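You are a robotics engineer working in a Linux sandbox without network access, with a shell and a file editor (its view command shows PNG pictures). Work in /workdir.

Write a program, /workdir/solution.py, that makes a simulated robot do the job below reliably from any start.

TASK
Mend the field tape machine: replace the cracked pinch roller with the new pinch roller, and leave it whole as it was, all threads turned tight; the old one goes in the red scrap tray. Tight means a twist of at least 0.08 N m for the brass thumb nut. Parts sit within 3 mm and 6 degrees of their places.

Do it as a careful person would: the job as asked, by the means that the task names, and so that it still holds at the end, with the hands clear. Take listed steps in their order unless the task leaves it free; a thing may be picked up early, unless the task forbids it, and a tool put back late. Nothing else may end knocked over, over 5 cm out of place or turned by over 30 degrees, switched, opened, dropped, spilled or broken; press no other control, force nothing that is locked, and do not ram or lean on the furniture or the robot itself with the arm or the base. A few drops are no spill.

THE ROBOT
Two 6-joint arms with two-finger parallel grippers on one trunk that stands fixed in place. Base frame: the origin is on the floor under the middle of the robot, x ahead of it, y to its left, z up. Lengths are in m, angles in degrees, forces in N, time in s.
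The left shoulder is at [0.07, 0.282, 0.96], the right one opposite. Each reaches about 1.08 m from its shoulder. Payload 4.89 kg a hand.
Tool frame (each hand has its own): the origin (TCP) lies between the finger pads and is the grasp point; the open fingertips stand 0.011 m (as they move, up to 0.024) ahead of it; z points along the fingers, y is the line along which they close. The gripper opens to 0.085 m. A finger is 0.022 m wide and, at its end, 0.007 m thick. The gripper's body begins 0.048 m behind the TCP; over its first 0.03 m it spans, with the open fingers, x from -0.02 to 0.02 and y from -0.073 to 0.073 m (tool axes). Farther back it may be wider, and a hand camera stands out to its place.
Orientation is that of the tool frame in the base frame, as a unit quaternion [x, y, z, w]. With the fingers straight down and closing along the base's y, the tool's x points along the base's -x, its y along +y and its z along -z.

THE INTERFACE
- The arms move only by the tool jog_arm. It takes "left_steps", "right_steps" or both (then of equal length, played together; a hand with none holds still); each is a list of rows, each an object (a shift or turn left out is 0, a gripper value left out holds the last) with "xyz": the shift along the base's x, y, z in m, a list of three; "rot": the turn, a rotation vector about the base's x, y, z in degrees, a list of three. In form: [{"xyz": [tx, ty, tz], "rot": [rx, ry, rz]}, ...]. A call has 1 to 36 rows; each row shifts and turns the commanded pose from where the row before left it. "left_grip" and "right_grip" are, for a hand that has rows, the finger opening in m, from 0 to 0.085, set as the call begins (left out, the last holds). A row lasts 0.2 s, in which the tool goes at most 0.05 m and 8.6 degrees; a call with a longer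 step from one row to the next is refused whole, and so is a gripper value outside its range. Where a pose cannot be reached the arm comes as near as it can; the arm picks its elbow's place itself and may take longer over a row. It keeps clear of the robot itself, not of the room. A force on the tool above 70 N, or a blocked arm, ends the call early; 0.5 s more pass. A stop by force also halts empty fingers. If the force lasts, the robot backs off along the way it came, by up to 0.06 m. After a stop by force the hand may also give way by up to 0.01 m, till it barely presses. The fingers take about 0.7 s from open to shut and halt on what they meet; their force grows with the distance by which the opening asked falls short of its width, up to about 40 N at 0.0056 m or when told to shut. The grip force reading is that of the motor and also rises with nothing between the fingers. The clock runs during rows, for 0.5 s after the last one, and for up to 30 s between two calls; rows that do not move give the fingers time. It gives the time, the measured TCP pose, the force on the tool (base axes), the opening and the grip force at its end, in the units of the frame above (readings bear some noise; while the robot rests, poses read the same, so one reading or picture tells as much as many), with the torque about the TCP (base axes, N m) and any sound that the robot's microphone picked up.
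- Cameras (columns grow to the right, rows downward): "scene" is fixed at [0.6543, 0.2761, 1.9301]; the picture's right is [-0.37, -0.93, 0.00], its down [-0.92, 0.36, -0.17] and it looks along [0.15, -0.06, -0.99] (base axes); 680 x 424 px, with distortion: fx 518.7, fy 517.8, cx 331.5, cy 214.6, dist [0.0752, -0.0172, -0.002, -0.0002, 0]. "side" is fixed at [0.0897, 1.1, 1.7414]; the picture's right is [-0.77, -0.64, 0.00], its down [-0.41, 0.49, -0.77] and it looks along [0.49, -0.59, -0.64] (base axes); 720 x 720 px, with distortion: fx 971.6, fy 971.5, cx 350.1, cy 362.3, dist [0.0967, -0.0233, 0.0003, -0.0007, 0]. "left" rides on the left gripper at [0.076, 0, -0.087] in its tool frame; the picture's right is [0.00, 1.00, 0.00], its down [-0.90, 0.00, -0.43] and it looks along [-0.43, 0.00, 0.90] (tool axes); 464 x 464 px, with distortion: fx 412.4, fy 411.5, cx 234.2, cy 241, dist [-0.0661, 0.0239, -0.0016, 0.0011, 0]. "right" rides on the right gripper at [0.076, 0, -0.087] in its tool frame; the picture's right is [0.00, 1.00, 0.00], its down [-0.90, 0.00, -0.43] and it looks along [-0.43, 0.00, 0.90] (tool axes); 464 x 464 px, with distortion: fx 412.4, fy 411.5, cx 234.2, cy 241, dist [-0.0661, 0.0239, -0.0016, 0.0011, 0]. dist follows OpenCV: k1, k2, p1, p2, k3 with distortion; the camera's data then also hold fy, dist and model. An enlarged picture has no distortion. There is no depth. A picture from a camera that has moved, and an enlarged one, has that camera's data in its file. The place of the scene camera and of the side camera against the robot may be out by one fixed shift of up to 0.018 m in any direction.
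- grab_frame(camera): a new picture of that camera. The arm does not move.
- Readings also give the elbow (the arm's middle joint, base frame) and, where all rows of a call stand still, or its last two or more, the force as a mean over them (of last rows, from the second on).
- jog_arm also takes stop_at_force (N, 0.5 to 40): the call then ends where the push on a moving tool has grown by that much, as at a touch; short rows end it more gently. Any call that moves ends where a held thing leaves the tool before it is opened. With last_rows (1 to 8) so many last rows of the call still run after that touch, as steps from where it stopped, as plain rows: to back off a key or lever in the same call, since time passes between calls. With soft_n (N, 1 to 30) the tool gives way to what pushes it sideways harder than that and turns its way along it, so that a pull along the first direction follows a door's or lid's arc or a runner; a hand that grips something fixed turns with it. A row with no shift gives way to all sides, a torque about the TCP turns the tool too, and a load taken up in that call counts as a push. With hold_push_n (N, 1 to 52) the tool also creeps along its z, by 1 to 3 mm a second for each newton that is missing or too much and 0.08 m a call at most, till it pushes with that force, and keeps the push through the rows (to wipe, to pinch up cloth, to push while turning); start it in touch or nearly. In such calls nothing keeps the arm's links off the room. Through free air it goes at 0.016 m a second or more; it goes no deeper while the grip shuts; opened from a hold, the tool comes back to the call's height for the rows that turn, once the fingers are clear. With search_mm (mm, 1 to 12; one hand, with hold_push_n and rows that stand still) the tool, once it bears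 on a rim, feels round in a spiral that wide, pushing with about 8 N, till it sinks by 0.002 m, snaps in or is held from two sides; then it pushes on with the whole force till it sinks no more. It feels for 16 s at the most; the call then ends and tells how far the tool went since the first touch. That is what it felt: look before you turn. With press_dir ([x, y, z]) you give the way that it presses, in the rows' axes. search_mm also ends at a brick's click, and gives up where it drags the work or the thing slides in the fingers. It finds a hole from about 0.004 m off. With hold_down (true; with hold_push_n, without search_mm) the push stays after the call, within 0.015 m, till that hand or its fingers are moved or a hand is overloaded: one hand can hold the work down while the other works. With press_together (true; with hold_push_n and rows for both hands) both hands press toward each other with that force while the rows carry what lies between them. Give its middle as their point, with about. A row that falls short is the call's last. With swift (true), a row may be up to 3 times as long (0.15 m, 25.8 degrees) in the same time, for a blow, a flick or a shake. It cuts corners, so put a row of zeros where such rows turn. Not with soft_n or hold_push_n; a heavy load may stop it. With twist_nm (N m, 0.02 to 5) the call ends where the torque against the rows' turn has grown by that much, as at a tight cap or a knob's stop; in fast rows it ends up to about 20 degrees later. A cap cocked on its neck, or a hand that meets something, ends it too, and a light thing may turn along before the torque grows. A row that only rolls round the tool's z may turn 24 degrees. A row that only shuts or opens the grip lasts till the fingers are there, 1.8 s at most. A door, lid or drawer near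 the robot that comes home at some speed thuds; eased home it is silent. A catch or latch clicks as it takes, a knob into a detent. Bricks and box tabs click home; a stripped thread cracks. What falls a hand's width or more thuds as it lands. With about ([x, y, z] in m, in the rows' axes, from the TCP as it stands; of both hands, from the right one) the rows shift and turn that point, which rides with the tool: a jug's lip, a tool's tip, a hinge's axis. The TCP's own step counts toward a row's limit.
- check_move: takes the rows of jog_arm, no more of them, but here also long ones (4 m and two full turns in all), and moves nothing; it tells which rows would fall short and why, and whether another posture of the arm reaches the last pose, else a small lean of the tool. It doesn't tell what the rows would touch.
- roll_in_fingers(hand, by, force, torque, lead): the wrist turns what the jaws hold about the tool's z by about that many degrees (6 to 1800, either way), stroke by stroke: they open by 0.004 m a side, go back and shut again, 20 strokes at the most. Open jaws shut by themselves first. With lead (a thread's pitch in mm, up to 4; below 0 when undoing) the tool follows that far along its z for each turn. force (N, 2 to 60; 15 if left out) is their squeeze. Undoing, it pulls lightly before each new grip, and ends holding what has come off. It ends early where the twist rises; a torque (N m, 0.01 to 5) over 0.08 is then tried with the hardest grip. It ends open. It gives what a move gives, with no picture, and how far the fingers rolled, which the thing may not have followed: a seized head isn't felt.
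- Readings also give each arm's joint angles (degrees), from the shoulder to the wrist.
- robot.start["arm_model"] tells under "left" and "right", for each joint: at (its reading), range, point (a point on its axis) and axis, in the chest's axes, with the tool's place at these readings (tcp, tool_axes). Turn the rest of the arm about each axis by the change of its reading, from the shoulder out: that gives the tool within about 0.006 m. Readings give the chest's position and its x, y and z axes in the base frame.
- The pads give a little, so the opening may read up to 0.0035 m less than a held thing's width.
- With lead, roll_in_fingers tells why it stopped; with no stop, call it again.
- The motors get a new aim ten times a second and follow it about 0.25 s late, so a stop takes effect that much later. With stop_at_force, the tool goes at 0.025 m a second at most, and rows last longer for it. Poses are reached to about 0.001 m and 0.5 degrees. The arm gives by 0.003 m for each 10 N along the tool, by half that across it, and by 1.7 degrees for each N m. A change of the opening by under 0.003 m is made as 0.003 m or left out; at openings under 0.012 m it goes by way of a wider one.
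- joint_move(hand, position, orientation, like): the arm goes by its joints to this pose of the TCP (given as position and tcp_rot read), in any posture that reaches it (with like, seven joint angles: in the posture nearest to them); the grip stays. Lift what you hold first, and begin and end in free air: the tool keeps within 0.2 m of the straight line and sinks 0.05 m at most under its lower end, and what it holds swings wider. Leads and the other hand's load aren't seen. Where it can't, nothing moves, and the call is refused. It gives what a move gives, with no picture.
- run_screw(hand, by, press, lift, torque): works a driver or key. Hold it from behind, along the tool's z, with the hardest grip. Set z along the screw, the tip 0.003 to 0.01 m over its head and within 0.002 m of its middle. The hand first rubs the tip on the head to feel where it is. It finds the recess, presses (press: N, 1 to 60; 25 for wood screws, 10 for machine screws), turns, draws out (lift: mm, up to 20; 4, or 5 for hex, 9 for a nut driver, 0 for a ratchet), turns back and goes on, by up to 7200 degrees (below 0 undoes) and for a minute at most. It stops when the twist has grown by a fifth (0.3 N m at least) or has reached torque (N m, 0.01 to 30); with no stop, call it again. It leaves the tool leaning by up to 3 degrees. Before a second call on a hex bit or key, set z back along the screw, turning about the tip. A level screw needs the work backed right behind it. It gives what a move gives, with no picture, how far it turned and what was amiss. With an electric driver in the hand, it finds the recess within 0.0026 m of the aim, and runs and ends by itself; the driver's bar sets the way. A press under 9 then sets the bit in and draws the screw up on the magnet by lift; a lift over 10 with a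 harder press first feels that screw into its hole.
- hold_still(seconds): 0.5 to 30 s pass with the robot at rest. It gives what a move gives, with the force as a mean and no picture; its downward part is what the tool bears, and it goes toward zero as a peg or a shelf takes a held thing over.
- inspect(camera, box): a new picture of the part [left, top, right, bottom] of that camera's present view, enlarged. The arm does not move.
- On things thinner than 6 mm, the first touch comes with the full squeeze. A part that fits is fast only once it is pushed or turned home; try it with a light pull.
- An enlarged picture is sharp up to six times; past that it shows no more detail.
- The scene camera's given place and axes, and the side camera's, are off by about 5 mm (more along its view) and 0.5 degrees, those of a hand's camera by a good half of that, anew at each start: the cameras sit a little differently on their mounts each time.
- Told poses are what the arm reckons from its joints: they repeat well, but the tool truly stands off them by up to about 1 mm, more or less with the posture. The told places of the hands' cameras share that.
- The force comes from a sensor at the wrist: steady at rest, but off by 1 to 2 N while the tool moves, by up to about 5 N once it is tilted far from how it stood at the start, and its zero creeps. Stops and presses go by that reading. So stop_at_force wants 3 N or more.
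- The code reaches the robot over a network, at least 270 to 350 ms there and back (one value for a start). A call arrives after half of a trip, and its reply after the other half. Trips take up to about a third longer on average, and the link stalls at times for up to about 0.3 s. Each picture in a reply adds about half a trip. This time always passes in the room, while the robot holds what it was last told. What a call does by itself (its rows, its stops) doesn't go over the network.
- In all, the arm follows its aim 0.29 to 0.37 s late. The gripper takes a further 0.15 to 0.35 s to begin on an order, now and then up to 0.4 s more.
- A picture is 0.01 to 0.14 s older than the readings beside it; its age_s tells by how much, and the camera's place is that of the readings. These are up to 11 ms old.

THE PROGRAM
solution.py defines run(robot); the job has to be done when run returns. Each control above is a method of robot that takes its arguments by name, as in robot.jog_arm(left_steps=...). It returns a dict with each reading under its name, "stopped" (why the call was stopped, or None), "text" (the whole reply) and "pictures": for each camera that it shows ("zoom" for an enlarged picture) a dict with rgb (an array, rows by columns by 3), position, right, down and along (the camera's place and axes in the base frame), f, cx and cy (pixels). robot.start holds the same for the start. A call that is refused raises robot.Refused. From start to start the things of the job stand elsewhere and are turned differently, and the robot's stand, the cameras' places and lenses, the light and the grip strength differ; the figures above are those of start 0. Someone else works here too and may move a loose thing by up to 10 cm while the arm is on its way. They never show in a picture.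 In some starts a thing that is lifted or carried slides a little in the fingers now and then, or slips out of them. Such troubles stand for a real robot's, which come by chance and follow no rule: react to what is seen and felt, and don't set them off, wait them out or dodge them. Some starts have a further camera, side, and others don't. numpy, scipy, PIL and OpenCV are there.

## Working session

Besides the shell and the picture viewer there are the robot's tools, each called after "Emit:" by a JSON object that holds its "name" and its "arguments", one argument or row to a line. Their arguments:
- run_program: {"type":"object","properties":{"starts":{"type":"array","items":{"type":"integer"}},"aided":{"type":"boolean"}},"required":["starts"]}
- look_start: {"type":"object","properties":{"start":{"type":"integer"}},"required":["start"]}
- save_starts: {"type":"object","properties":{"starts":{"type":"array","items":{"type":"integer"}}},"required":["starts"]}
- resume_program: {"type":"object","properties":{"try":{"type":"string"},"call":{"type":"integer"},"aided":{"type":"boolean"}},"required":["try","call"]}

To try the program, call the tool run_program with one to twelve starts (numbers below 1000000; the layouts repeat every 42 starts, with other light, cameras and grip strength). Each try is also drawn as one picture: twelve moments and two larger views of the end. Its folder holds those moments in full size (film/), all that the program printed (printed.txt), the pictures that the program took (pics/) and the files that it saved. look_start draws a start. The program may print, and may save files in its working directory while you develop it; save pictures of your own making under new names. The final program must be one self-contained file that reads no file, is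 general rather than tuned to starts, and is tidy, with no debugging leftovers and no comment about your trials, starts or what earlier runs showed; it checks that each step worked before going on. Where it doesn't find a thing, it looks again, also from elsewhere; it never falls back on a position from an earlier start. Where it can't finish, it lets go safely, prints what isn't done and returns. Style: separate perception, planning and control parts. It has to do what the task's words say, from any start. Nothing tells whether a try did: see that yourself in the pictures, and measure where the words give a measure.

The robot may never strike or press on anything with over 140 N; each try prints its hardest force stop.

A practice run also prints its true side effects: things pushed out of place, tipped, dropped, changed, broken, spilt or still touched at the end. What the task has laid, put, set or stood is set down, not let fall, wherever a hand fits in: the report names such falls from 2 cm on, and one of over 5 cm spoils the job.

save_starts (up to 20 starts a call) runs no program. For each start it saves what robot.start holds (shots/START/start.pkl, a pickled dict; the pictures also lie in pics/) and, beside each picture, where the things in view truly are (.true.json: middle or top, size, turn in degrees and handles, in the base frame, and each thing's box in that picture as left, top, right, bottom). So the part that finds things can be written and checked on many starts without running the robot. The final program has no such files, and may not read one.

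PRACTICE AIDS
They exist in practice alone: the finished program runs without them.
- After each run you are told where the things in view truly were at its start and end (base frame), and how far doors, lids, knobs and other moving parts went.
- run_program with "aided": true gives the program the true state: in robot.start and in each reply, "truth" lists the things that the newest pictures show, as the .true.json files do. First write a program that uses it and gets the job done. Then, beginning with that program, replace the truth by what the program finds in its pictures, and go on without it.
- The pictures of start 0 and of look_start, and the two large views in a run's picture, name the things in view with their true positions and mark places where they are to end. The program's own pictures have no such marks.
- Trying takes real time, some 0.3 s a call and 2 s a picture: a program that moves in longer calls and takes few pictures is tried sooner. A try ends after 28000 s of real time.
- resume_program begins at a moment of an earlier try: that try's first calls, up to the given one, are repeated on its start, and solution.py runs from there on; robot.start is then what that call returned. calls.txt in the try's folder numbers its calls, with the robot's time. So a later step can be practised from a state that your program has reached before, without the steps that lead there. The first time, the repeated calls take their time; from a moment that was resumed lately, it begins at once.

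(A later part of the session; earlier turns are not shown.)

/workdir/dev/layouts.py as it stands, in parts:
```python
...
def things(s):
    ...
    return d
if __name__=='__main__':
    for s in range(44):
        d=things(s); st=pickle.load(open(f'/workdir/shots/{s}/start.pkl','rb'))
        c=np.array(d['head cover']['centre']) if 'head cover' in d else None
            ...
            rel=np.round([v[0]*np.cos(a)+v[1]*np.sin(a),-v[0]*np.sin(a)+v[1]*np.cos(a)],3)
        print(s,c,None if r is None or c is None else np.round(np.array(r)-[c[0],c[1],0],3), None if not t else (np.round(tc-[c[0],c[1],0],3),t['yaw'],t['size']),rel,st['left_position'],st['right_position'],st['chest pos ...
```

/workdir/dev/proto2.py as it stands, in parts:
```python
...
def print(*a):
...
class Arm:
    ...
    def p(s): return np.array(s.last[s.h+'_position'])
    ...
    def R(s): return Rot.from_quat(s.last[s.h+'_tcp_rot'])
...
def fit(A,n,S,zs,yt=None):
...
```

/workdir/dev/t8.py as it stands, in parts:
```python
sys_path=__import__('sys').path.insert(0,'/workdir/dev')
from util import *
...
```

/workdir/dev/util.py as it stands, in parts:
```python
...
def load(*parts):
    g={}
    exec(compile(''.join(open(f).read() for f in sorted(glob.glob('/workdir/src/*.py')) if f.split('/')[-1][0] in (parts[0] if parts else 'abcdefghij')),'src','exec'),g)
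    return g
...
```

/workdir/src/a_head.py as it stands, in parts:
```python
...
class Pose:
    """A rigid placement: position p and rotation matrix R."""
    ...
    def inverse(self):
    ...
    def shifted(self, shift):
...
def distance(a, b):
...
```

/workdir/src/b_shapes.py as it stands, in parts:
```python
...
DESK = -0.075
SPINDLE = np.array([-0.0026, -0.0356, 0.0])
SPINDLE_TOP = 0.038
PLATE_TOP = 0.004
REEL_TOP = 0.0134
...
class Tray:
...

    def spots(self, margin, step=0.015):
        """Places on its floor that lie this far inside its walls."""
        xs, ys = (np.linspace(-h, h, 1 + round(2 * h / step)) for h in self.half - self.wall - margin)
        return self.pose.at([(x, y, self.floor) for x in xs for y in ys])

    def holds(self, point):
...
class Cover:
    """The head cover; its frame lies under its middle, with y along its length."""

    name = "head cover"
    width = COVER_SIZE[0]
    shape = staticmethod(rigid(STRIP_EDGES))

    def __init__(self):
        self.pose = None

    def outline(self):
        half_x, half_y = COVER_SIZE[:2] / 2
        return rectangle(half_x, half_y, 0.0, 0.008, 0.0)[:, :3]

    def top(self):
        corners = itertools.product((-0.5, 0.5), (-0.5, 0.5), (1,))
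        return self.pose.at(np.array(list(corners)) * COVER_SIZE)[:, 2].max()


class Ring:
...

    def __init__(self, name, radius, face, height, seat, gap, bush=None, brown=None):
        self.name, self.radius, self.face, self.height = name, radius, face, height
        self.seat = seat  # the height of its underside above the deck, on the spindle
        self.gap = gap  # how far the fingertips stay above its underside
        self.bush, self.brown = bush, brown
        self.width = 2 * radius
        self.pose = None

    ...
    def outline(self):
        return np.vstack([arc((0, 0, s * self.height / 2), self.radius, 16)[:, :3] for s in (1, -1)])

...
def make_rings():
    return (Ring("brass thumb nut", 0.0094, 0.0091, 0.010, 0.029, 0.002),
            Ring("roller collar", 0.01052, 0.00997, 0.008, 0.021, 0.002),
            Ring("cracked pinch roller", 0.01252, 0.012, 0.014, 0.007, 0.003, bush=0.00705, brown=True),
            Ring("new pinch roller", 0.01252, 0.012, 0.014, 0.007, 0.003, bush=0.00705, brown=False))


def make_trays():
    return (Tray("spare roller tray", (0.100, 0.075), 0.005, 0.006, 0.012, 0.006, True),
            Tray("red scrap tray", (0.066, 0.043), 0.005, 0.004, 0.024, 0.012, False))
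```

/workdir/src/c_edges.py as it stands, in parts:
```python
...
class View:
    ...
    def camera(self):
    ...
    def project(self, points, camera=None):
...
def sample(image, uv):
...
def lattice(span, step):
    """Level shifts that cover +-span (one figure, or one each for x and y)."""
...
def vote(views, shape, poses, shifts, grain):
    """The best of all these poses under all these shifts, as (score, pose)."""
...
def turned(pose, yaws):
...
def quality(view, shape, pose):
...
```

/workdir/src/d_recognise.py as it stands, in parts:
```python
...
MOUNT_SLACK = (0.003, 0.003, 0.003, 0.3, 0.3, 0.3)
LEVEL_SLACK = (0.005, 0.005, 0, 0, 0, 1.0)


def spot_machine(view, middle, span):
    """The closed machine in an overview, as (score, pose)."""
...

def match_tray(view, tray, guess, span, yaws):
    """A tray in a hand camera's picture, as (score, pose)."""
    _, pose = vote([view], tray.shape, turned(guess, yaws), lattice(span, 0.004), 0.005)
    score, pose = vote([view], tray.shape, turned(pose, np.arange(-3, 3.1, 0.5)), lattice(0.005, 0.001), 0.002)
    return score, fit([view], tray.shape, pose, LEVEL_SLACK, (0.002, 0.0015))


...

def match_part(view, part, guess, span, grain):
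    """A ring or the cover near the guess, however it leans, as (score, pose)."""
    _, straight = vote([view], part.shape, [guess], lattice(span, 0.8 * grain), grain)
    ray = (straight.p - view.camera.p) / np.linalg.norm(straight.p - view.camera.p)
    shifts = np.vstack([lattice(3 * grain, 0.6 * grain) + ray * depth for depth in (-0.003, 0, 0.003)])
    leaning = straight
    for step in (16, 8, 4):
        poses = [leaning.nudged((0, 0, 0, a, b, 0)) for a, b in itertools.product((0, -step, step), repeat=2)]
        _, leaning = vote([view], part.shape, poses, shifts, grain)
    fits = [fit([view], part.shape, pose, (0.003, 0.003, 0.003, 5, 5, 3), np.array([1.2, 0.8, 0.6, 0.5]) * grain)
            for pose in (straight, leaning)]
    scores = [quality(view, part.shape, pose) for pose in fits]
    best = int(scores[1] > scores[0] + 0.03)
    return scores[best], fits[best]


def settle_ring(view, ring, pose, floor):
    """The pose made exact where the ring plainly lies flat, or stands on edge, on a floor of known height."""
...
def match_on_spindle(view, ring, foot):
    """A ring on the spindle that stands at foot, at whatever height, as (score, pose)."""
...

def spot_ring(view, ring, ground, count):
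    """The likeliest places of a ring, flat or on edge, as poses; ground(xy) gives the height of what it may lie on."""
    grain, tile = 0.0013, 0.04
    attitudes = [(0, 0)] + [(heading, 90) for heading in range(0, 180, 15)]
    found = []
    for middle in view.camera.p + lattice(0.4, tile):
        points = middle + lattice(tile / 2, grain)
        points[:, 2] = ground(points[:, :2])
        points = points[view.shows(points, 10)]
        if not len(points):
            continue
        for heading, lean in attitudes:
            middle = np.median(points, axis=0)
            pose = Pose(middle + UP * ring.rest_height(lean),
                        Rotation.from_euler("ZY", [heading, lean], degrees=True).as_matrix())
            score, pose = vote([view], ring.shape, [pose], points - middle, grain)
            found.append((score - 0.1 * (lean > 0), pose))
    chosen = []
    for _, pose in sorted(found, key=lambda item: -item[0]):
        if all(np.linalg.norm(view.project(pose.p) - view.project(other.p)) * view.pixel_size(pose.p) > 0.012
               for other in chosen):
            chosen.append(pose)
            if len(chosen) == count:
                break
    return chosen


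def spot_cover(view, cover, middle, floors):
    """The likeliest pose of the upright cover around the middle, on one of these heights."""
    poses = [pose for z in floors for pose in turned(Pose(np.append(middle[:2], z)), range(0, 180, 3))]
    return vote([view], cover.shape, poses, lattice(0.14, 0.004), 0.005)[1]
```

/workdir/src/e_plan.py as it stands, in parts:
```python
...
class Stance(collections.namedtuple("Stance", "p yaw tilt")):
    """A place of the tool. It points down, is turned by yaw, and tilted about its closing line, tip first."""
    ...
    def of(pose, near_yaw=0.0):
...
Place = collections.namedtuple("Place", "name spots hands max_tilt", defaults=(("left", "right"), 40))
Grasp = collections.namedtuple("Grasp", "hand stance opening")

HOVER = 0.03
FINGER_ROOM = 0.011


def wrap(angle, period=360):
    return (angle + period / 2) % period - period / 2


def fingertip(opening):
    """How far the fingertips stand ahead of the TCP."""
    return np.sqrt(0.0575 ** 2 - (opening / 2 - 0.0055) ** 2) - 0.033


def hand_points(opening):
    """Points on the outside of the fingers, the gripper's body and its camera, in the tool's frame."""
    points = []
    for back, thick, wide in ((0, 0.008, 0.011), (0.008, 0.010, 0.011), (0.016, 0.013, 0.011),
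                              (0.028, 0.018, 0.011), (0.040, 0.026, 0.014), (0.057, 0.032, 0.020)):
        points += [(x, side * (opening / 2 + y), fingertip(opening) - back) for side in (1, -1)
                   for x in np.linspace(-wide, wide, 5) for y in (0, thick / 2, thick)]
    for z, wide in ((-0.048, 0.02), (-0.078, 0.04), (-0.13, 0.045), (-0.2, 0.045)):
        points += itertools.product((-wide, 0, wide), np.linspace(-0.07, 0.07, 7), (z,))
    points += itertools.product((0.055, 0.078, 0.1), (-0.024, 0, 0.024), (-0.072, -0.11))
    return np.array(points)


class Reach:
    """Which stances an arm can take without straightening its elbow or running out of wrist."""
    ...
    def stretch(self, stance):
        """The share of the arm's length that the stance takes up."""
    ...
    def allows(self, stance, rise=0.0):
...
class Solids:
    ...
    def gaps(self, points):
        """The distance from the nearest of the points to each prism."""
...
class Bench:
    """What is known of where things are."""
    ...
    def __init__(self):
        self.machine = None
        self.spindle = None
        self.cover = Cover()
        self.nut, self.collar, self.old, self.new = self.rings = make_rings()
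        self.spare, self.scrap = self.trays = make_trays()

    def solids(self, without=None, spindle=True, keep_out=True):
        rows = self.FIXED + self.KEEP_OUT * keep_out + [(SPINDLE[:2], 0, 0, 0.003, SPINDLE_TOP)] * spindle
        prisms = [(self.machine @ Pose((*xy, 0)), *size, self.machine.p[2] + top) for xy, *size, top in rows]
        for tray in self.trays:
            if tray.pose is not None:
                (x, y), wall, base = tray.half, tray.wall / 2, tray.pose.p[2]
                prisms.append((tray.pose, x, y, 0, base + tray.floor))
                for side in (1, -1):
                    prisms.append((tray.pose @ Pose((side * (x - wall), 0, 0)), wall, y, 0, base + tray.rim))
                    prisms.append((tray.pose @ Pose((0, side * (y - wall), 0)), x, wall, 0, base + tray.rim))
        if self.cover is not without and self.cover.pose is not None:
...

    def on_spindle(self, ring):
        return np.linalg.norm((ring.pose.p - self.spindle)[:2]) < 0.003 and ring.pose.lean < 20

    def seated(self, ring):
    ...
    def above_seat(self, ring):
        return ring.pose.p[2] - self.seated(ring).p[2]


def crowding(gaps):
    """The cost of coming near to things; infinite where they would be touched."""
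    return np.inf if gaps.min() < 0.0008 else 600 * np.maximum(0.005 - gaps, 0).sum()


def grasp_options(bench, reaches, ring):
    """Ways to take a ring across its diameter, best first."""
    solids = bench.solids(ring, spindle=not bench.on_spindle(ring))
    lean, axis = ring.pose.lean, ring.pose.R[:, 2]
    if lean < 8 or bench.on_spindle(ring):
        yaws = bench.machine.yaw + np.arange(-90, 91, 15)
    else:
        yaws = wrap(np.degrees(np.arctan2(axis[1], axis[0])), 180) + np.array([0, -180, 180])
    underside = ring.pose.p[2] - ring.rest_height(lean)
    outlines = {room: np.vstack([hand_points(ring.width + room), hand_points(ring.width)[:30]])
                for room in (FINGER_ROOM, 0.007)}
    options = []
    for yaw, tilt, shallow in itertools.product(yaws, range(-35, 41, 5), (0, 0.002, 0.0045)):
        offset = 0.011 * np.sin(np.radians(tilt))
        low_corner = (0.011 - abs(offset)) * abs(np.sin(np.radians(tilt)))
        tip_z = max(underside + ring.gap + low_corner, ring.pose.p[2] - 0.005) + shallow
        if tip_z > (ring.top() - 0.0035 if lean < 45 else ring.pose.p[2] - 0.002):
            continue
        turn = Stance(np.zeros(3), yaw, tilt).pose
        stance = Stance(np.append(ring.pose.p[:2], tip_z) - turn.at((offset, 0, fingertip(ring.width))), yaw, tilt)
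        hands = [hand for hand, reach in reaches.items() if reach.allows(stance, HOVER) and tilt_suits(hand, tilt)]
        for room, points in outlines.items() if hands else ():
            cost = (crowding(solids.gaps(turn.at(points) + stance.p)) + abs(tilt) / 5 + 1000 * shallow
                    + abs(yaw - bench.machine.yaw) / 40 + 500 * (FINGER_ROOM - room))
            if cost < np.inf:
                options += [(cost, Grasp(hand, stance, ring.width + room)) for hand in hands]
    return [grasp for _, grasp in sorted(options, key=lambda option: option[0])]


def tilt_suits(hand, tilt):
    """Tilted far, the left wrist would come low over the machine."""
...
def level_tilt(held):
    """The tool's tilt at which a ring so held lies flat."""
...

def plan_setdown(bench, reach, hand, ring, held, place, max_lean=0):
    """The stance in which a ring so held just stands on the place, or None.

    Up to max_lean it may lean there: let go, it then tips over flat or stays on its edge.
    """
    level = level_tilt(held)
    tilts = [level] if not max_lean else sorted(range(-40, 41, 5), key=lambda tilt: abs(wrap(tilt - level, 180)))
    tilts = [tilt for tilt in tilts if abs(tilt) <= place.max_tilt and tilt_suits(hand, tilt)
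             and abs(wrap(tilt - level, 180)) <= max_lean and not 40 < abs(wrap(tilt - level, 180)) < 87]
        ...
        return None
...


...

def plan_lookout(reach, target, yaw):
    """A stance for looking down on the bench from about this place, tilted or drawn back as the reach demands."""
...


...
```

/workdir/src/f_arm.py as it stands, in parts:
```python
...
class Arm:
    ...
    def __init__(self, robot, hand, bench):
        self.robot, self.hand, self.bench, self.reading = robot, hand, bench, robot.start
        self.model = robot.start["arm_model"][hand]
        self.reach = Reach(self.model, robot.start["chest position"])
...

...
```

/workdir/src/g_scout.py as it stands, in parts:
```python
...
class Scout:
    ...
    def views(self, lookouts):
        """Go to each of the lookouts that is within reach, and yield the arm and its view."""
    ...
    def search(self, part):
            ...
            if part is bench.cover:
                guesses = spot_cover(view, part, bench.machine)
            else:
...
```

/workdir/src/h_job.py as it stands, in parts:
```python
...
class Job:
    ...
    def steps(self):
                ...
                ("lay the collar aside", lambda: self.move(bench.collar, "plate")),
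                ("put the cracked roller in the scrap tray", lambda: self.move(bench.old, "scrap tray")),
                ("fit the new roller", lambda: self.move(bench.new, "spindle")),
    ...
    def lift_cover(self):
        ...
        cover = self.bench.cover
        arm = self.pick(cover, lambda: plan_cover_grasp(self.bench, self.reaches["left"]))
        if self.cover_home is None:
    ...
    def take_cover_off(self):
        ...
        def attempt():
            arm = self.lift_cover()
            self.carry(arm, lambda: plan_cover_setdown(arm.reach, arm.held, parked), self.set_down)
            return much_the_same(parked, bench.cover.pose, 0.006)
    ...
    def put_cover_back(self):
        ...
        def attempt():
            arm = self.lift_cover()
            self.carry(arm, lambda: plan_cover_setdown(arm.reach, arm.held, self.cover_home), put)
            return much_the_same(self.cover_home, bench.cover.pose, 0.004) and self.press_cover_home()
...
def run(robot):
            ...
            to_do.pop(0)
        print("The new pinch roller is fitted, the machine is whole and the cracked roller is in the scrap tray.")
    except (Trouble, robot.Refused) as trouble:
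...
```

```bash
cd /workdir; python - <<'EOF'
def sub(path, old, new, count=1):
    s=open(path).read(); assert old in s, (path, old); open(path,'w').write(s.replace(old,new,count))
B='/workdir/src/b_shapes.py'; D='/workdir/src/d_recognise.py'; E='/workdir/src/e_plan.py'
sub(B,"gap, bush=None, brown=None):","gap, warm, bush=None, free_lift=0.0):")
sub(B,"""        self.bush, self.brown = bush, brown
""","""        self.warm = warm  # brass or brown, as against steel or black
        self.bush = bush  # the radius of a roller's bush
        self.free_lift = free_lift  # how high above its seat it stays until it is turned
""")
sub(B,"0.029, 0.002),","0.029, 0.002, True, free_lift=0.006),")
sub(B,"0.021, 0.002),","0.021, 0.002, False),")
sub(B,"0.003, bush=0.00705, brown=True)","0.003, True, bush=0.00705)")
sub(B,"0.003, bush=0.00705, brown=False)","0.003, False, bush=0.00705)")
sub(B,"def spots(self, margin, step=0.015)","def spots(self, margin, step=0.02)")

s=open(D).read()
a=s.index("def match_tray"); b=s.index("def match_part")
s=s[:a]+'''def match_tray(view, tray, middle):
    """A tray somewhere around the middle in a hand camera's picture, as (score, pose)."""
    _, pose = vote([view], tray.shape, turned(middle, range(-90, 90, 3)), lattice((0.1, 0.16), 0.004), 0.005)
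    score, pose = vote([view], tray.shape, turned(pose, np.arange(-3, 3.1, 0.5)), lattice(0.005, 0.001), 0.002)
    return score, fit([view], tray.shape, pose, LEVEL_SLACK, (0.002, 0.0015))


def centre_mount(views, marks):
    """Shift the camera's mount so that one point, marked at several turns of the hand, stays put; returns it."""
    spin = [np.hstack([np.eye(2), -view.carrier.R[:2, :2]]) for view in views]
    solution = np.linalg.lstsq(np.vstack(spin), np.array(marks)[:, :2].ravel(), rcond=None)[0]
    views[0].mount.pose = views[0].mount.pose.shifted(np.append(solution[2:], 0))
    return solution[:2]


def calibrate(views, shape, pose):
    """Correct the camera's mount from pictures of one thing, of known height, at several turns of the hand.

    Returns the worst picture's score and the thing's pose.
    """
    pose = fit(views[:1], shape, pose, LEVEL_SLACK, (0.004, 0.002, 0.001), MOUNT_SLACK)
    marks = []
    for view in views:
        _, seen = vote([view], shape, [pose], lattice(0.014, 0.001), 0.002)
        marks.append(fit([view], shape, seen, LEVEL_SLACK, (0.002, 0.001)).p)
    pose = Pose(np.append(centre_mount(views, marks), pose.p[2]), pose.R)
    pose = fit(views, shape, pose, LEVEL_SLACK, (0.002, 0.0015, 0.001, 0.001), MOUNT_SLACK)
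    return min(quality(view, shape, pose) for view in views), pose


def warmth(view, ring, pose):
    """How much more red than blue the ring looks."""
    disc = lattice(0.9 * ring.radius, 0.001)
    disc = disc[np.linalg.norm(disc, axis=1) < 0.9 * ring.radius]
    red, _, blue = sample(view.rgb, view.project(pose.p + disc @ view.camera.R.T)[None])[0].T
    return float(np.median((red - blue) / (red + blue + 10)))


'''+s[b:]
a=s.index("def spot_ring")
s=s[:a]+'''def mark_ring(view, ring, guess):
    """The middle of a level ring that is near the guess, or None."""
    _, pose = vote([view], ring.shape, [guess], lattice(0.005, 0.0005), 0.0007)
    pose = fit([view], ring.shape, pose, (0.002, 0.002, 0.0005, 0, 0, 0), (0.0008, 0.0005, 0.0004))
    return pose.p if quality(view, ring.shape, pose) > RING_SCORE else None


def locate_ring(view, ring, guess, spindle=None, ground=None):
    """The pose of a ring that is near the guess, or None. It is in the hand unless spindle and ground are given."""
    if spindle is not None and np.linalg.norm((guess.p - spindle)[:2]) < 0.004:
        score, pose = match_on_spindle(view, ring, spindle)
    else:
        score, pose = match_part(view, ring, guess, 0.008, 0.0008)
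        if ground is not None:
            pose = settle_ring(view, ring, pose, ground(pose.p[None])[0])
    return pose if score > RING_SCORE and (warmth(view, ring, pose) > 0.22) == ring.warm else None


def locate_cover(view, cover, guess):
    """The pose of the cover near the guess, or None."""
    _, pose = vote([view], cover.shape, turned(guess, range(-8, 9, 2)), lattice(0.02, 0.002), 0.003)
    score, pose = match_part(view, cover, pose, 0.004, 0.002)
    return pose if score > COVER_SCORE else None


'''+s[a:]
a=s.index("def spot_cover")
s=s[:a]+'''def spot_cover(view, cover, last, deck):
    """The likeliest poses of the upright cover around its last one, one for each height that it may stand at."""
    for z in deck + np.array([REEL_TOP, 0.0, 0.025, DESK]):
        poses = turned(Pose.level((*last.p[:2], z), last.yaw), range(-90, 90, 3))
        yield vote([view], cover.shape, poses, lattice(0.14, 0.004), 0.005)[1]


'''
s=s.replace("LEVEL_SLACK = (0.005, 0.005, 0, 0, 0, 1.0)\n","LEVEL_SLACK = (0.005, 0.005, 0, 0, 0, 1.0)\nRING_SCORE = 0.4\nCOVER_SCORE = 0.4\n")
open(D,'w').write(s)
sub('/workdir/src/g_scout.py',"spot_cover(view, part, bench.machine)","spot_cover(view, part, last, bench.machine.p[2])")

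sub(E,'''Grasp = collections.namedtuple("Grasp", "hand stance opening")

HOVER = 0.03
FINGER_ROOM = 0.011
''','''Grasp = collections.namedtuple("Grasp", "hand stance opening")
# The stance in which a held part is in its place, and how far above that it has to be brought first.
Target = collections.namedtuple("Target", "name stance entry")

HOVER = 0.03
FINGER_ROOM = 0.011
REST = {"left": Stance(np.array([0.55, 0.33, 1.1]), 0, 0), "right": Stance(np.array([0.5, -0.43, 1.1]), 0, 0)}
WORK_MIDDLE, WORK_SPAN = np.array([0.78, 0.15, 0.83]), (0.25, 0.4)

# Places in the machine's frame. A lookout is a hand, a place for it and a yaw.
MACHINE_LOOKOUTS = [("left", (-0.03, 0, 0.17), 0), ("left", (-0.03, 0, 0.16), -60), ("left", (-0.03, 0, 0.16), 60)]
TRAY_LOOKOUTS = [("right", (0, -0.32, 0.14), 0), ("right", (-0.03, -0.3, 0.13), -50),
                 ("right", (-0.03, -0.3, 0.13), 50), ("right", (-0.04, -0.4, 0.17), 0)]
TRAY_AREA = (0.05, -0.33, DESK)
PLATE_SPOTS = [(-0.011, 0.052, PLATE_TOP), (-0.011, 0.012, PLATE_TOP)]
COVER_PARKED = Pose.level((0.095, 0.075, REEL_TOP), -90)
COVER_GRIP = Stance(UP * 0.048, 90, 15)
''')
sub(E,"((-0.048, 0.02), (-0.078","((-0.045, 0.02), (-0.078")
sub(E,'''        self.spare, self.scrap = self.trays = make_trays()
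''','''        self.spare, self.scrap = self.trays = make_trays()
        self.snags = []  # stances that the fingers could not get down to

    def place_machine(self, pose):
        self.machine = self.cover.pose = pose
        self.place_spindle(pose.at(SPINDLE)[:2])

    def place_spindle(self, xy):
        self.spindle = np.append(xy, self.machine.p[2])
        for ring in (self.nut, self.collar, self.old):
            ring.pose = self.seated(ring)
''')
sub(E,'''    def on_spindle(self, ring):''','''    def ground(self, part):
        """A function that gives, for places, the height of what the part might lie on there."""
        return self.solids(part, spindle=False, keep_out=False).height

    def over_machine(self, point):
        x, y, _ = self.machine.inverse().at(point)
        return -0.03 < x < 0.16 and abs(y) < 0.15

    def on_spindle(self, ring):''')
sub(E,'''        return ring.pose.p[2] - self.seated(ring).p[2]
''','''        return ring.pose.p[2] - self.seated(ring).p[2]

    def lift_off(self, part):
        """How far a part has to go straight up before it may go sideways."""
        if part is not self.cover and not self.on_spindle(part):
            return 0.012
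        underside = part.pose.at(part.outline())[:, 2].min()
        return max(0.004, self.spindle[2] + SPINDLE_TOP + 0.008 - underside)

    def has_arrived(self, ring, goal):
        if goal == "spindle":
            return self.on_spindle(ring) and self.above_seat(ring) < ring.free_lift + 0.0015
        if goal == "scrap tray":
            return self.scrap.holds(ring.pose.p)
        return np.linalg.norm(self.machine.at(PLATE_SPOTS) + UP * ring.height / 2 - ring.pose.p, axis=1).min() < 0.005
''')
sub(E,'''            if cost < np.inf:
''','''            cost += 30 * sum(distance(snag, stance) < 0.02 and abs(wrap(snag.yaw - yaw, 180)) < 20
                             for snag in bench.snags)
            if cost < np.inf:
''')
s=open(E).read()
a=s.index("def plan_setdown"); b=s.index("def plan_lookout")
s=s[:a]+'''def plan_setdown(bench, reach, hand, ring, held, place, max_lean):
    """The stance in which a ring so held just stands on the place, or None.

    Up to max_lean it may lean there: let go, it then tips over flat or stays on its edge.
    """
    level = level_tilt(held)
    tilts = [level] if not max_lean else sorted(range(-40, 41, 5), key=lambda tilt: abs(wrap(tilt - level, 180)))
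    tilts = [tilt for tilt in tilts if abs(tilt) <= place.max_tilt and tilt_suits(hand, tilt)
             and abs(wrap(tilt - level, 180)) <= max_lean and not 40 < abs(wrap(tilt - level, 180)) < 87]
    if hand not in place.hands or not tilts:
        return None
    solids = bench.solids(ring, spindle=place.name != "spindle")
    fingers = hand_points(ring.width + FINGER_ROOM)
    points = np.vstack([fingers, held.at(ring.outline())])
    exposed = fingers if place.name == "spindle" else points
    for tilt, turn in itertools.product(tilts, (0, -30, 30, -60, 60, -90, 90)):
        turned_tool = Stance(np.zeros(3), bench.machine.yaw + turn, tilt)
        pose = turned_tool.pose
        foot = np.append(pose.at(held.p)[:2], pose.at(points)[:, 2].min())
        for spot in place.spots:
            stance = turned_tool._replace(p=spot - foot)
            placed = pose.at(exposed) + stance.p
            placed[:, 2] = np.maximum(placed[:, 2], spot[2] + 0.003)
            if reach.allows(stance, HOVER) and solids.gaps(placed).min() > 0.002:
                return stance
    return None


def route(bench, reaches, ring, goal):
    """The places to try for a ring, each with the most that the ring may lean there.

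    After the goal come places to rest it on and take a new hold; the last is roomy enough to tip it flat.
    """
    plate = Place("plate", bench.machine.at(PLATE_SPOTS), ("left",))
    nearest = sorted(bench.spare.spots(0.027), key=lambda spot: reaches["left"].stretch(Stance(spot, 0, 0)))
    tray = Place("spare tray", nearest[:16])
    if goal == "spindle":
        places = [Place(goal, [bench.spindle + UP * ring.seat], ("left",), 17), plate]
    elif goal == "scrap tray":
        places = [Place(goal, bench.scrap.pose.at([(x, 0, bench.scrap.floor) for x in (0, -0.02)]), ("right",))]
    else:
        places = [plate]
    return [(place, 0) for place in places] + [(tray, max_lean) for max_lean in (0, 30, 40, 90)]


def plan_pickup(bench, reaches, ring, goal):
    """A grasp from which the ring can go to the goal, or else toward it; None if there is none."""
    options = grasp_options(bench, reaches, ring)
    for place, max_lean in route(bench, reaches, ring, goal):
        if max_lean and ring.pose.lean < 8:
            break
        tried = set()
        for grasp in options:
            held = grasp.stance.pose.inverse() @ ring.pose
            key = grasp.hand, round(level_tilt(held))
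            if key not in tried and plan_setdown(bench, reaches[grasp.hand], grasp.hand, ring, held, place, max_lean):
                return grasp
            tried.add(key)
    return None


def plan_carry(bench, reaches, hand, ring, held, goal):
    """The target that a ring so held can go to: the goal, or else a place on the way; None if there is none."""
    for place, max_lean in route(bench, reaches, ring, goal):
        stance = plan_setdown(bench, reaches[hand], hand, ring, held, place, max_lean)
        if stance is not None:
            return Target(place.name, stance, SPINDLE_TOP - ring.seat if place.name == "spindle" else 0.0)
    return None


def plan_turning(bench):
    """The upright grasp of the thumb nut on its spindle."""
    nut = bench.nut
    z = nut.pose.p[2] - nut.height / 2 + nut.gap + fingertip(nut.width)
    return Grasp("left", Stance(np.append(bench.spindle[:2], z), bench.machine.yaw, 0), nut.width + FINGER_ROOM)


def plan_cover_grasp(cover):
    return Grasp("left", Stance.of(cover.pose @ COVER_GRIP.pose, 45), cover.width + FINGER_ROOM)


def plan_cover_setdown(bench, held, goal):
    entry = bench.spindle[2] + SPINDLE_TOP + 0.003 - goal.p[2]
    return Target("cover", Stance.of(goal @ held.inverse(), 45), entry)


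def plan_search(bench, last):
    """Lookouts from which to seek a part: around its last pose, if it has one, and then all over the bench."""
    places = [(-0.03, -0.27), (-0.04, -0.09), (-0.04, 0.07), (-0.03, -0.42), (0.06, -0.2), (0.06, 0.0)]
    if last is not None:
        x, y, _ = bench.machine.inverse().at(last.p)
        places.insert(0, (np.clip(x - 0.04, -0.07, 0.02), np.clip(y, -0.45, 0.09)))
    return [("left", (x, y, 0.12), yaw) if y > -0.19 else ("right", (x, y, 0.07), yaw)
            for yaw in (0, -50, 50) for x, y in places]


'''+s[b:]
open(E,'w').write(s)
H='/workdir/src/h_job.py'
sub(H,'plan_cover_grasp(self.bench, self.reaches["left"])','plan_cover_grasp(cover)')
sub(H,'plan_cover_setdown(arm.reach, arm.held, parked)','plan_cover_setdown(bench, arm.held, parked)')
sub(H,'plan_cover_setdown(arm.reach, arm.held, self.cover_home)','plan_cover_setdown(bench, arm.held, self.cover_home)')
EOF
cat > dev/t9.py <<'EOF'
# planner over all layouts
sys_path=__import__('sys').path.insert(0,'/workdir/dev')
from util import *
import layouts,time
G=load("abcdefgh"); globals().update(G)
np.set_printoptions(suppress=True,linewidth=200)
def bench_for(s):
    T=layouts.things(s); st=pickle.load(open(f'/workdir/shots/{s}/start.pkl','rb'))
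    reaches={h:Reach(st['arm_model'][h],st['chest position']) for h in('left','right')}
    b=Bench(); c=T['head cover']['centre']; b.place_machine(Pose([c[0],c[1],.83]))
    t=T['spare roller tray']; b.spare.pose=Pose.level([*t['centre'][:2],.755],t['yaw']+90)
    b.scrap.pose=Pose(b.machine.at((0.054,-0.415,DESK)))
    if 'new pinch roller' not in T: return None,None
    b.new.pose=Pose(T['new pinch roller']['centre'])
    b.cover.pose=b.machine@COVER_PARKED
    return b,reaches
def simulate(b,reaches,ring,goal):
    out=[]
    for i in range(4):
        g=plan_pickup(b,reaches,ring,goal)
        if g is None: return out+['NO GRASP']
        held=g.stance.pose.inverse()@ring.pose
        t=plan_carry(b,reaches,g.hand,ring,held,goal)
        ring.pose=Pose((t.stance.pose@held).p); 
        out.append('%s%d/%d%s>%s%d/%d'%(g.hand[0],g.stance.yaw,g.stance.tilt,'' if g.opening>ring.width+.01 else 'n',t.name[:3],t.stance.yaw,round(t.stance.tilt)))
        if t.name==goal: return out
    return out+['LOOP']
if __name__=='__main__':
  for s in range(42):
    b,reaches=bench_for(s)
    if b is None: print(s,'no truth'); continue
    t0=time.time()
    o=[simulate(b,reaches,r,g) for r,g in((b.nut,'plate'),(b.collar,'plate'),(b.old,'scrap tray'),(b.new,'spindle'),(b.collar,'spindle'),(b.nut,'spindle'))]
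    look=[plan_lookout(reaches[h],b.machine.at(p),y) for h,p,y in MACHINE_LOOKOUTS+TRAY_LOOKOUTS]
    print(s,b.machine.p[:2],' | '.join(' '.join(x) for x in o).replace('l0/0>pla0/0','.').replace('l0/0>spi0/0','.'),[None if l is None else l.tilt for l in look],round(time.time()-t0,1))
EOF
python dev/t9.py
```

```text
Traceback (most recent call last):
  File "/workdir/dev/t9.py", line 30, in <module>
    b,reaches=bench_for(s)
              ~~~~~~~~~^^^
  File "/workdir/dev/t9.py", line 11, in bench_for
    t=T['spare roller tray']; b.spare.pose=Pose.level([*t['centre'][:2],.755],t['yaw']+90)
      ~^^^^^^^^^^^^^^^^^^^^^
KeyError: 'spare roller tray'
```

```bash
cd /workdir; python - <<'EOF'
s=open('dev/t9.py').read()
s=s.replace("t=T['spare roller tray'];","t=T.get('spare roller tray',{'centre':b.machine.at((0.05,-0.267,0)),'yaw':-90});")
open('dev/t9.py','w').write(s)
EOF
python dev/t9.py
```

```text
0 [0.811 0.205] . | . | r15/15>scr0/15 | . | . | . [0, 0, 0, 0, 0, 0, 0] 1.4
1 [0.761 0.205] . | . | r15/5>scr0/5 | l-75/0>spi0/0 | . | . [0, 0, 0, 0, 0, 0, 0] 1.5
2 [0.861 0.255] . | . | r15/35>scr0/35 | r0/10>spa0/10 . | . | . [0, 0, 0, 5, 0, 0, 0] 1.6
3 [0.811 0.255] . | . | r15/25>scr0/25 | l0/5>spi0/5 | . | . [0, 0, 0, 0, 0, 0, 0] 1.4
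4 [0.711 0.205] . | . | r0/0>scr0/0 | l0/5>spi0/5 | . | . [0, 0, 0, 0, 0, 0, 0] 1.5
5 [0.811 0.155] . | . | r0/10>scr0/10 | l-60/5>spi0/5 | . | . [0, 0, 0, 0, 0, 0, 0] 1.4
6 [0.761 0.205] . | . | r15/5>scr0/5 | l-90/0>spi0/0 | . | . [0, 0, 0, 0, 0, 0, 0] 1.5
7 [0.761 0.205] . | . | r15/5>scr0/5 | . | . | . [0, 0, 0, 0, 0, 0, 0] 1.5
8 [0.811 0.205] . | . | r15/15>scr0/15 | . | . | . [0, 0, 0, 0, 0, 0, 0] 1.4
9 [0.761 0.305] . | . | r15/25>scr0/25 | . | . | . [0, 0, 0, 0, 0, 0, 0] 1.4
10 [0.811 0.305] . | . | r15/35>scr0/35 | l-15/15>spi0/15 | . | . [0, 0, 0, 0, 0, 0, 0] 1.2
11 [0.761 0.255] . | . | r15/15>scr0/15 | l0/5>spi0/5 | . | . [0, 0, 0, 0, 0, 0, 0] 1.3
12 [0.861 0.255] . | . | r15/35>scr0/35 | l30/30>pla0/30 . | . | . [0, 0, 0, 5, 0, 0, 0] 1.6
13 [0.861 0.155] . | . | r0/20>scr0/20 | r0/5>spa0/5 l0/10>spi0/10 | . | . [0, 0, 0, 0, 0, 0, 0] 1.6
14 [0.861 0.305] . | . | l0/0>spa0/0 r0/5>scr0/5 | l0/25>spa0/25 . | . | . [0, 0, 0, 10, 5, 5, 0] 1.8
15 [0.761 0.255] . | . | r15/15>scr0/15 | . | . | . [0, 0, 0, 0, 0, 0, 0] 1.5
16 [0.761 0.205] . | . | r15/5>scr0/5 | . | . | . [0, 0, 0, 0, 0, 0, 0] 1.5
17 [0.761 0.255] . | . | r15/15>scr0/15 | l0/5>spi0/5 | . | . [0, 0, 0, 0, 0, 0, 0] 1.3
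18 [0.811 0.255] . | . | r15/25>scr0/25 | . | . | . [0, 0, 0, 0, 0, 0, 0] 1.4
19 [0.861 0.305] . | . | l0/0>spa0/0 r0/5>scr0/5 | l0/30>spa0/30 . | . | . [0, 0, 0, 10, 5, 5, 0] 1.8
20 [0.711 0.205] . | . | r0/0>scr0/0 | . | . | . [0, 0, 0, 0, 0, 0, 0] 1.5
21 [0.861 0.105] . | . | r15/10>scr0/10 | r-90/0>spa0/0 l-15/15>spi0/15 | . | . [0, 0, 0, 0, 0, 0, 0] 1.7
22 [0.861 0.155] . | . | r0/20>scr0/20 | r75/10>spa0/10 l0/10>spi0/10 | . | . [0, 0, 0, 0, 0, 0, 0] 1.6
23 [0.811 0.155] . | . | r0/10>scr0/10 | l0/10>spi0/10 | . | . [0, 0, 0, 0, 0, 0, 0] 1.5
24 [0.761 0.155] . | . | r0/0>scr0/0 | l0/15>spi0/15 | . | . [0, 0, 0, 0, 0, 0, 0] 1.4
25 [0.861 0.205] . | . | r15/25>scr0/25 | . | . | . [0, 0, 0, 0, 0, 0, 0] 1.3
26 [0.811 0.305] . | . | r15/35>scr0/35 | l-75/10>spi0/10 | . | . [0, 0, 0, 0, 0, 0, 0] 1.3
27 [0.711 0.155] . | . | r0/0>scr0/0 | l-30/15>spi0/15 | . | . [0, 0, 0, 0, 0, 0, 0] 1.5
28 [0.811 0.205] . | . | r15/15>scr0/15 | . | . | . [0, 0, 0, 0, 0, 0, 0] 1.4
29 [0.811 0.155] . | . | r0/10>scr0/10 | r0/10>spa0/10 . | . | . [0, 0, 0, 0, 0, 0, 0] 1.6
30 [0.811 0.205] . | . | r15/15>scr0/15 | r15/15>spa0/15 . | . | . [0, 0, 0, 0, 0, 0, 0] 1.6
31 [0.761 0.155] . | . | r0/0>scr0/0 | . | . | . [0, 0, 0, 0, 0, 0, 0] 1.5
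32 [0.761 0.255] . | . | r15/15>scr0/15 | l0/15>spi0/15 | . | . [0, 0, 0, 0, 0, 0, 0] 1.4
33 [0.811 0.205] . | . | r15/15>scr0/15 | r0/10>spa0/10 . | . | . [0, 0, 0, 0, 0, 0, 0] 1.7
34 [0.861 0.255] . | . | r15/35>scr0/35 | r0/25>spa0/25 . | . | . [0, 0, 0, 5, 0, 0, 0] 1.5
35 [0.861 0.255] . | . | r15/35>scr0/35 | l-15/25>spa0/25 . | . | . [0, 0, 0, 5, 0, 0, 0] 1.5
36 [0.761 0.105] . | . | r0/0>scr0/0 | r0/0>spa0/0 . | . | . [0, 0, 0, 0, 0, 0, 0] 1.9
37 [0.761 0.305] . | . | r15/25>scr0/25 | l-75/0>spi0/0 | . | . [0, 0, 0, 0, 0, 0, 0] 1.5
38 [0.761 0.305] . | . | r15/25>scr0/25 | . | . | . [0, 0, 0, 0, 0, 0, 0] 1.5
39 [0.811 0.205] . | . | r15/15>scr0/15 | l-75/5>spi0/5 | . | . [0, 0, 0, 0, 0, 0, 0] 1.4
40 [0.811 0.155] . | . | r0/10>scr0/10 | l-15/15>spi0/15 | . | . [0, 0, 0, 0, 0, 0, 0] 1.4
41 [0.811 0.255] . | . | r15/25>scr0/25 | l-75/0>spi0/0 | . | . [0, 0, 0, 0, 0, 0, 0] 1.5
```

```bash
cd /workdir; cat > dev/ed.py <<'EOF'
import glob
def sub(key, old, new, count=1):
    path=glob.glob(f'/workdir/src/{key}_*.py')[0]
    s=open(path).read(); assert old in s, (path, old); open(path,'w').write(s.replace(old,new,count))
def between(key, a, b, new):
    path=glob.glob(f'/workdir/src/{key}_*.py')[0]
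    s=open(path).read(); i=s.index(a); j=s.index(b,i) if b else len(s); open(path,'w').write(s[:i]+new+s[j:])
EOF
python - <<'EOF'
import sys; sys.path.insert(0,'dev')
from ed import *
sub('b',"return np.vstack([arc((0, 0, s * self.height / 2), self.radius, 16)[:, :3] for s in (1, -1)])",
"""return np.vstack([arc((0, 0, s * self.height / 2), radius, 16)[:, :3]
                          for s in (1, -1) for radius in (self.radius, self.radius / 2)])""")
sub('e','''    solids = bench.solids(ring, spindle=not bench.on_spindle(ring))
    lean, axis''','''    solids = bench.solids(ring, spindle=not bench.on_spindle(ring))
    if bench.on_spindle(ring):
        reaches = {"left": reaches["left"]}
    lean, axis''')
EOF
python dev/t9.py | cut -c1-120
```

```text
0 [0.811 0.205] . | . | l0/0>spa0/0 r15/0>scr0/0 | . | . | . [0, 0, 0, 0, 0, 0, 0] 1.8
1 [0.761 0.205] . | . | l0/0>spa0/0 r0/0>scr0/0 | l-75/0>spi0/0 | . | . [0, 0, 0, 0, 0, 0, 0] 1.9
2 [0.861 0.255] . | . | l0/0>spa0/0 r0/0>scr0/0 | r0/10>spa0/10 . | . | . [0, 0, 0, 5, 0, 0, 0] 1.9
3 [0.811 0.255] . | . | l0/0>spa0/0 r0/0>scr0/0 | l0/5>spi0/5 | . | . [0, 0, 0, 0, 0, 0, 0] 1.8
4 [0.711 0.205] . | . | l0/0>spa0/0 r0/0>scr0/0 | l0/5>spi0/5 | . | . [0, 0, 0, 0, 0, 0, 0] 1.8
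5 [0.811 0.155] . | . | l0/0>spa0/0 r0/0>scr0/0 | l-60/5>spi0/5 | . | . [0, 0, 0, 0, 0, 0, 0] 1.7
6 [0.761 0.205] . | . | l0/0>spa0/0 r0/0>scr0/0 | l-90/0>spi0/0 | . | . [0, 0, 0, 0, 0, 0, 0] 1.8
7 [0.761 0.205] . | . | l0/0>spa0/0 r0/0>scr0/0 | . | . | . [0, 0, 0, 0, 0, 0, 0] 1.8
8 [0.811 0.205] . | . | l0/0>spa0/0 r0/0>scr0/0 | . | . | . [0, 0, 0, 0, 0, 0, 0] 1.8
9 [0.761 0.305] . | . | l0/0>spa0/0 r0/0>scr0/0 | . | . | . [0, 0, 0, 0, 0, 0, 0] 1.7
10 [0.811 0.305] . | . | l0/0>spa0/0 r0/0>scr0/0 | l-15/15>spi0/15 | . | . [0, 0, 0, 0, 0, 0, 0] 1.6
11 [0.761 0.255] . | . | l0/0>spa0/0 r0/0>scr0/0 | l0/5>spi0/5 | . | . [0, 0, 0, 0, 0, 0, 0] 1.7
12 [0.861 0.255] . | . | l0/0>spa0/0 r0/0>scr0/0 | r75/35>spa0/35 . | . | . [0, 0, 0, 5, 0, 0, 0] 1.9
13 [0.861 0.155] . | . | l0/10>spa0/10 r0/0>scr0/0 | r0/5>spa0/5 l0/10>spi0/10 | . | . [0, 0, 0, 0, 0, 0, 0] 2.0
14 [0.861 0.305] . | . | l0/0>spa0/0 r0/5>scr0/5 | l0/25>spa0/25 . | . | . [0, 0, 0, 10, 5, 5, 0] 1.8
15 [0.761 0.255] . | . | l0/0>spa0/0 r0/0>scr0/0 | . | . | . [0, 0, 0, 0, 0, 0, 0] 1.8
16 [0.761 0.205] . | . | l0/0>spa0/0 r0/0>scr0/0 | . | . | . [0, 0, 0, 0, 0, 0, 0] 1.8
17 [0.761 0.255] . | . | l0/0>spa0/0 r0/0>scr0/0 | l0/5>spi0/5 | . | . [0, 0, 0, 0, 0, 0, 0] 1.7
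18 [0.811 0.255] . | . | l0/0>spa0/0 r0/0>scr0/0 | . | . | . [0, 0, 0, 0, 0, 0, 0] 1.8
19 [0.861 0.305] . | . | l0/0>spa0/0 r0/5>scr0/5 | l0/30>spa0/30 . | . | . [0, 0, 0, 10, 5, 5, 0] 1.7
20 [0.711 0.205] . | . | l0/0>spa0/0 r0/0>scr0/0 | . | . | . [0, 0, 0, 0, 0, 0, 0] 1.8
21 [0.861 0.105] . | . | l0/15>spa-30/15 r0/0>scr0/0 | r-90/0>spa0/0 l-15/15>spi0/15 | . | . [0, 0, 0, 0, 0, 0, 0] 2.0
22 [0.861 0.155] . | . | l0/10>spa0/10 r0/0>scr0/0 | r75/10>spa0/10 l0/10>spi0/10 | . | . [0, 0, 0, 0, 0, 0, 0] 2.0
23 [0.811 0.155] . | . | l0/0>spa0/0 r0/0>scr0/0 | l0/10>spi0/10 | . | . [0, 0, 0, 0, 0, 0, 0] 1.8
24 [0.761 0.155] . | . | l0/0>spa0/0 r0/0>scr0/0 | l0/15>spi0/15 | . | . [0, 0, 0, 0, 0, 0, 0] 1.7
25 [0.861 0.205] . | . | l0/-5>spa90/-5 r-60/0>scr0/0 | . | . | . [0, 0, 0, 0, 0, 0, 0] 1.7
26 [0.811 0.305] . | . | l0/0>spa0/0 r0/0>scr0/0 | l-75/10>spi0/10 | . | . [0, 0, 0, 0, 0, 0, 0] 1.8
27 [0.711 0.155] . | . | l0/0>spa0/0 r0/0>scr0/0 | l-30/15>spi0/15 | . | . [0, 0, 0, 0, 0, 0, 0] 1.8
28 [0.811 0.205] . | . | l0/0>spa0/0 r0/0>scr0/0 | . | . | . [0, 0, 0, 0, 0, 0, 0] 1.8
29 [0.811 0.155] . | . | l0/0>spa0/0 r0/0>scr0/0 | r0/10>spa0/10 . | . | . [0, 0, 0, 0, 0, 0, 0] 1.9
30 [0.811 0.205] . | . | l0/0>spa0/0 r0/0>scr0/0 | r15/15>spa0/15 . | . | . [0, 0, 0, 0, 0, 0, 0] 2.2
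31 [0.761 0.155] . | . | l0/0>spa0/0 r0/0>scr0/0 | . | . | . [0, 0, 0, 0, 0, 0, 0] 1.7
32 [0.761 0.255] . | . | l0/0>spa0/0 r0/0>scr0/0 | l0/15>spi0/15 | . | . [0, 0, 0, 0, 0, 0, 0] 1.7
33 [0.811 0.205] . | . | l0/0>spa0/0 r0/0>scr0/0 | r0/10>spa0/10 . | . | . [0, 0, 0, 0, 0, 0, 0] 2.0
34 [0.861 0.255] . | . | l0/0>spa0/0 r0/0>scr0/0 | r0/25>spa0/25 . | . | . [0, 0, 0, 5, 0, 0, 0] 1.7
35 [0.861 0.255] . | . | l0/0>spa0/0 r0/0>scr0/0 | l-15/25>spa0/25 . | . | . [0, 0, 0, 5, 0, 0, 0] 1.7
36 [0.761 0.105] . | . | l0/0>spa0/0 r0/0>scr0/0 | r0/0>spa0/0 . | . | . [0, 0, 0, 0, 0, 0, 0] 2.2
37 [0.761 0.305] . | . | l0/0>spa0/0 r0/0>scr0/0 | l-75/0>spi0/0 | . | . [0, 0, 0, 0, 0, 0, 0] 1.7
38 [0.761 0.305] . | . | l0/0>spa0/0 r0/0>scr0/0 | . | . | . [0, 0, 0, 0, 0, 0, 0] 1.7
39 [0.811 0.205] . | . | l0/0>spa0/0 r0/0>scr0/0 | l-75/5>spi0/5 | . | . [0, 0, 0, 0, 0, 0, 0] 1.6
40 [0.811 0.155] . | . | l0/0>spa0/0 r0/0>scr0/0 | l-15/15>spi0/15 | . | . [0, 0, 0, 0, 0, 0, 0] 1.7
41 [0.811 0.255] . | . | l0/0>spa0/0 r0/0>scr0/0 | l-75/0>spi0/0 | . | . [0, 0, 0, 0, 0, 0, 0] 1.7
```

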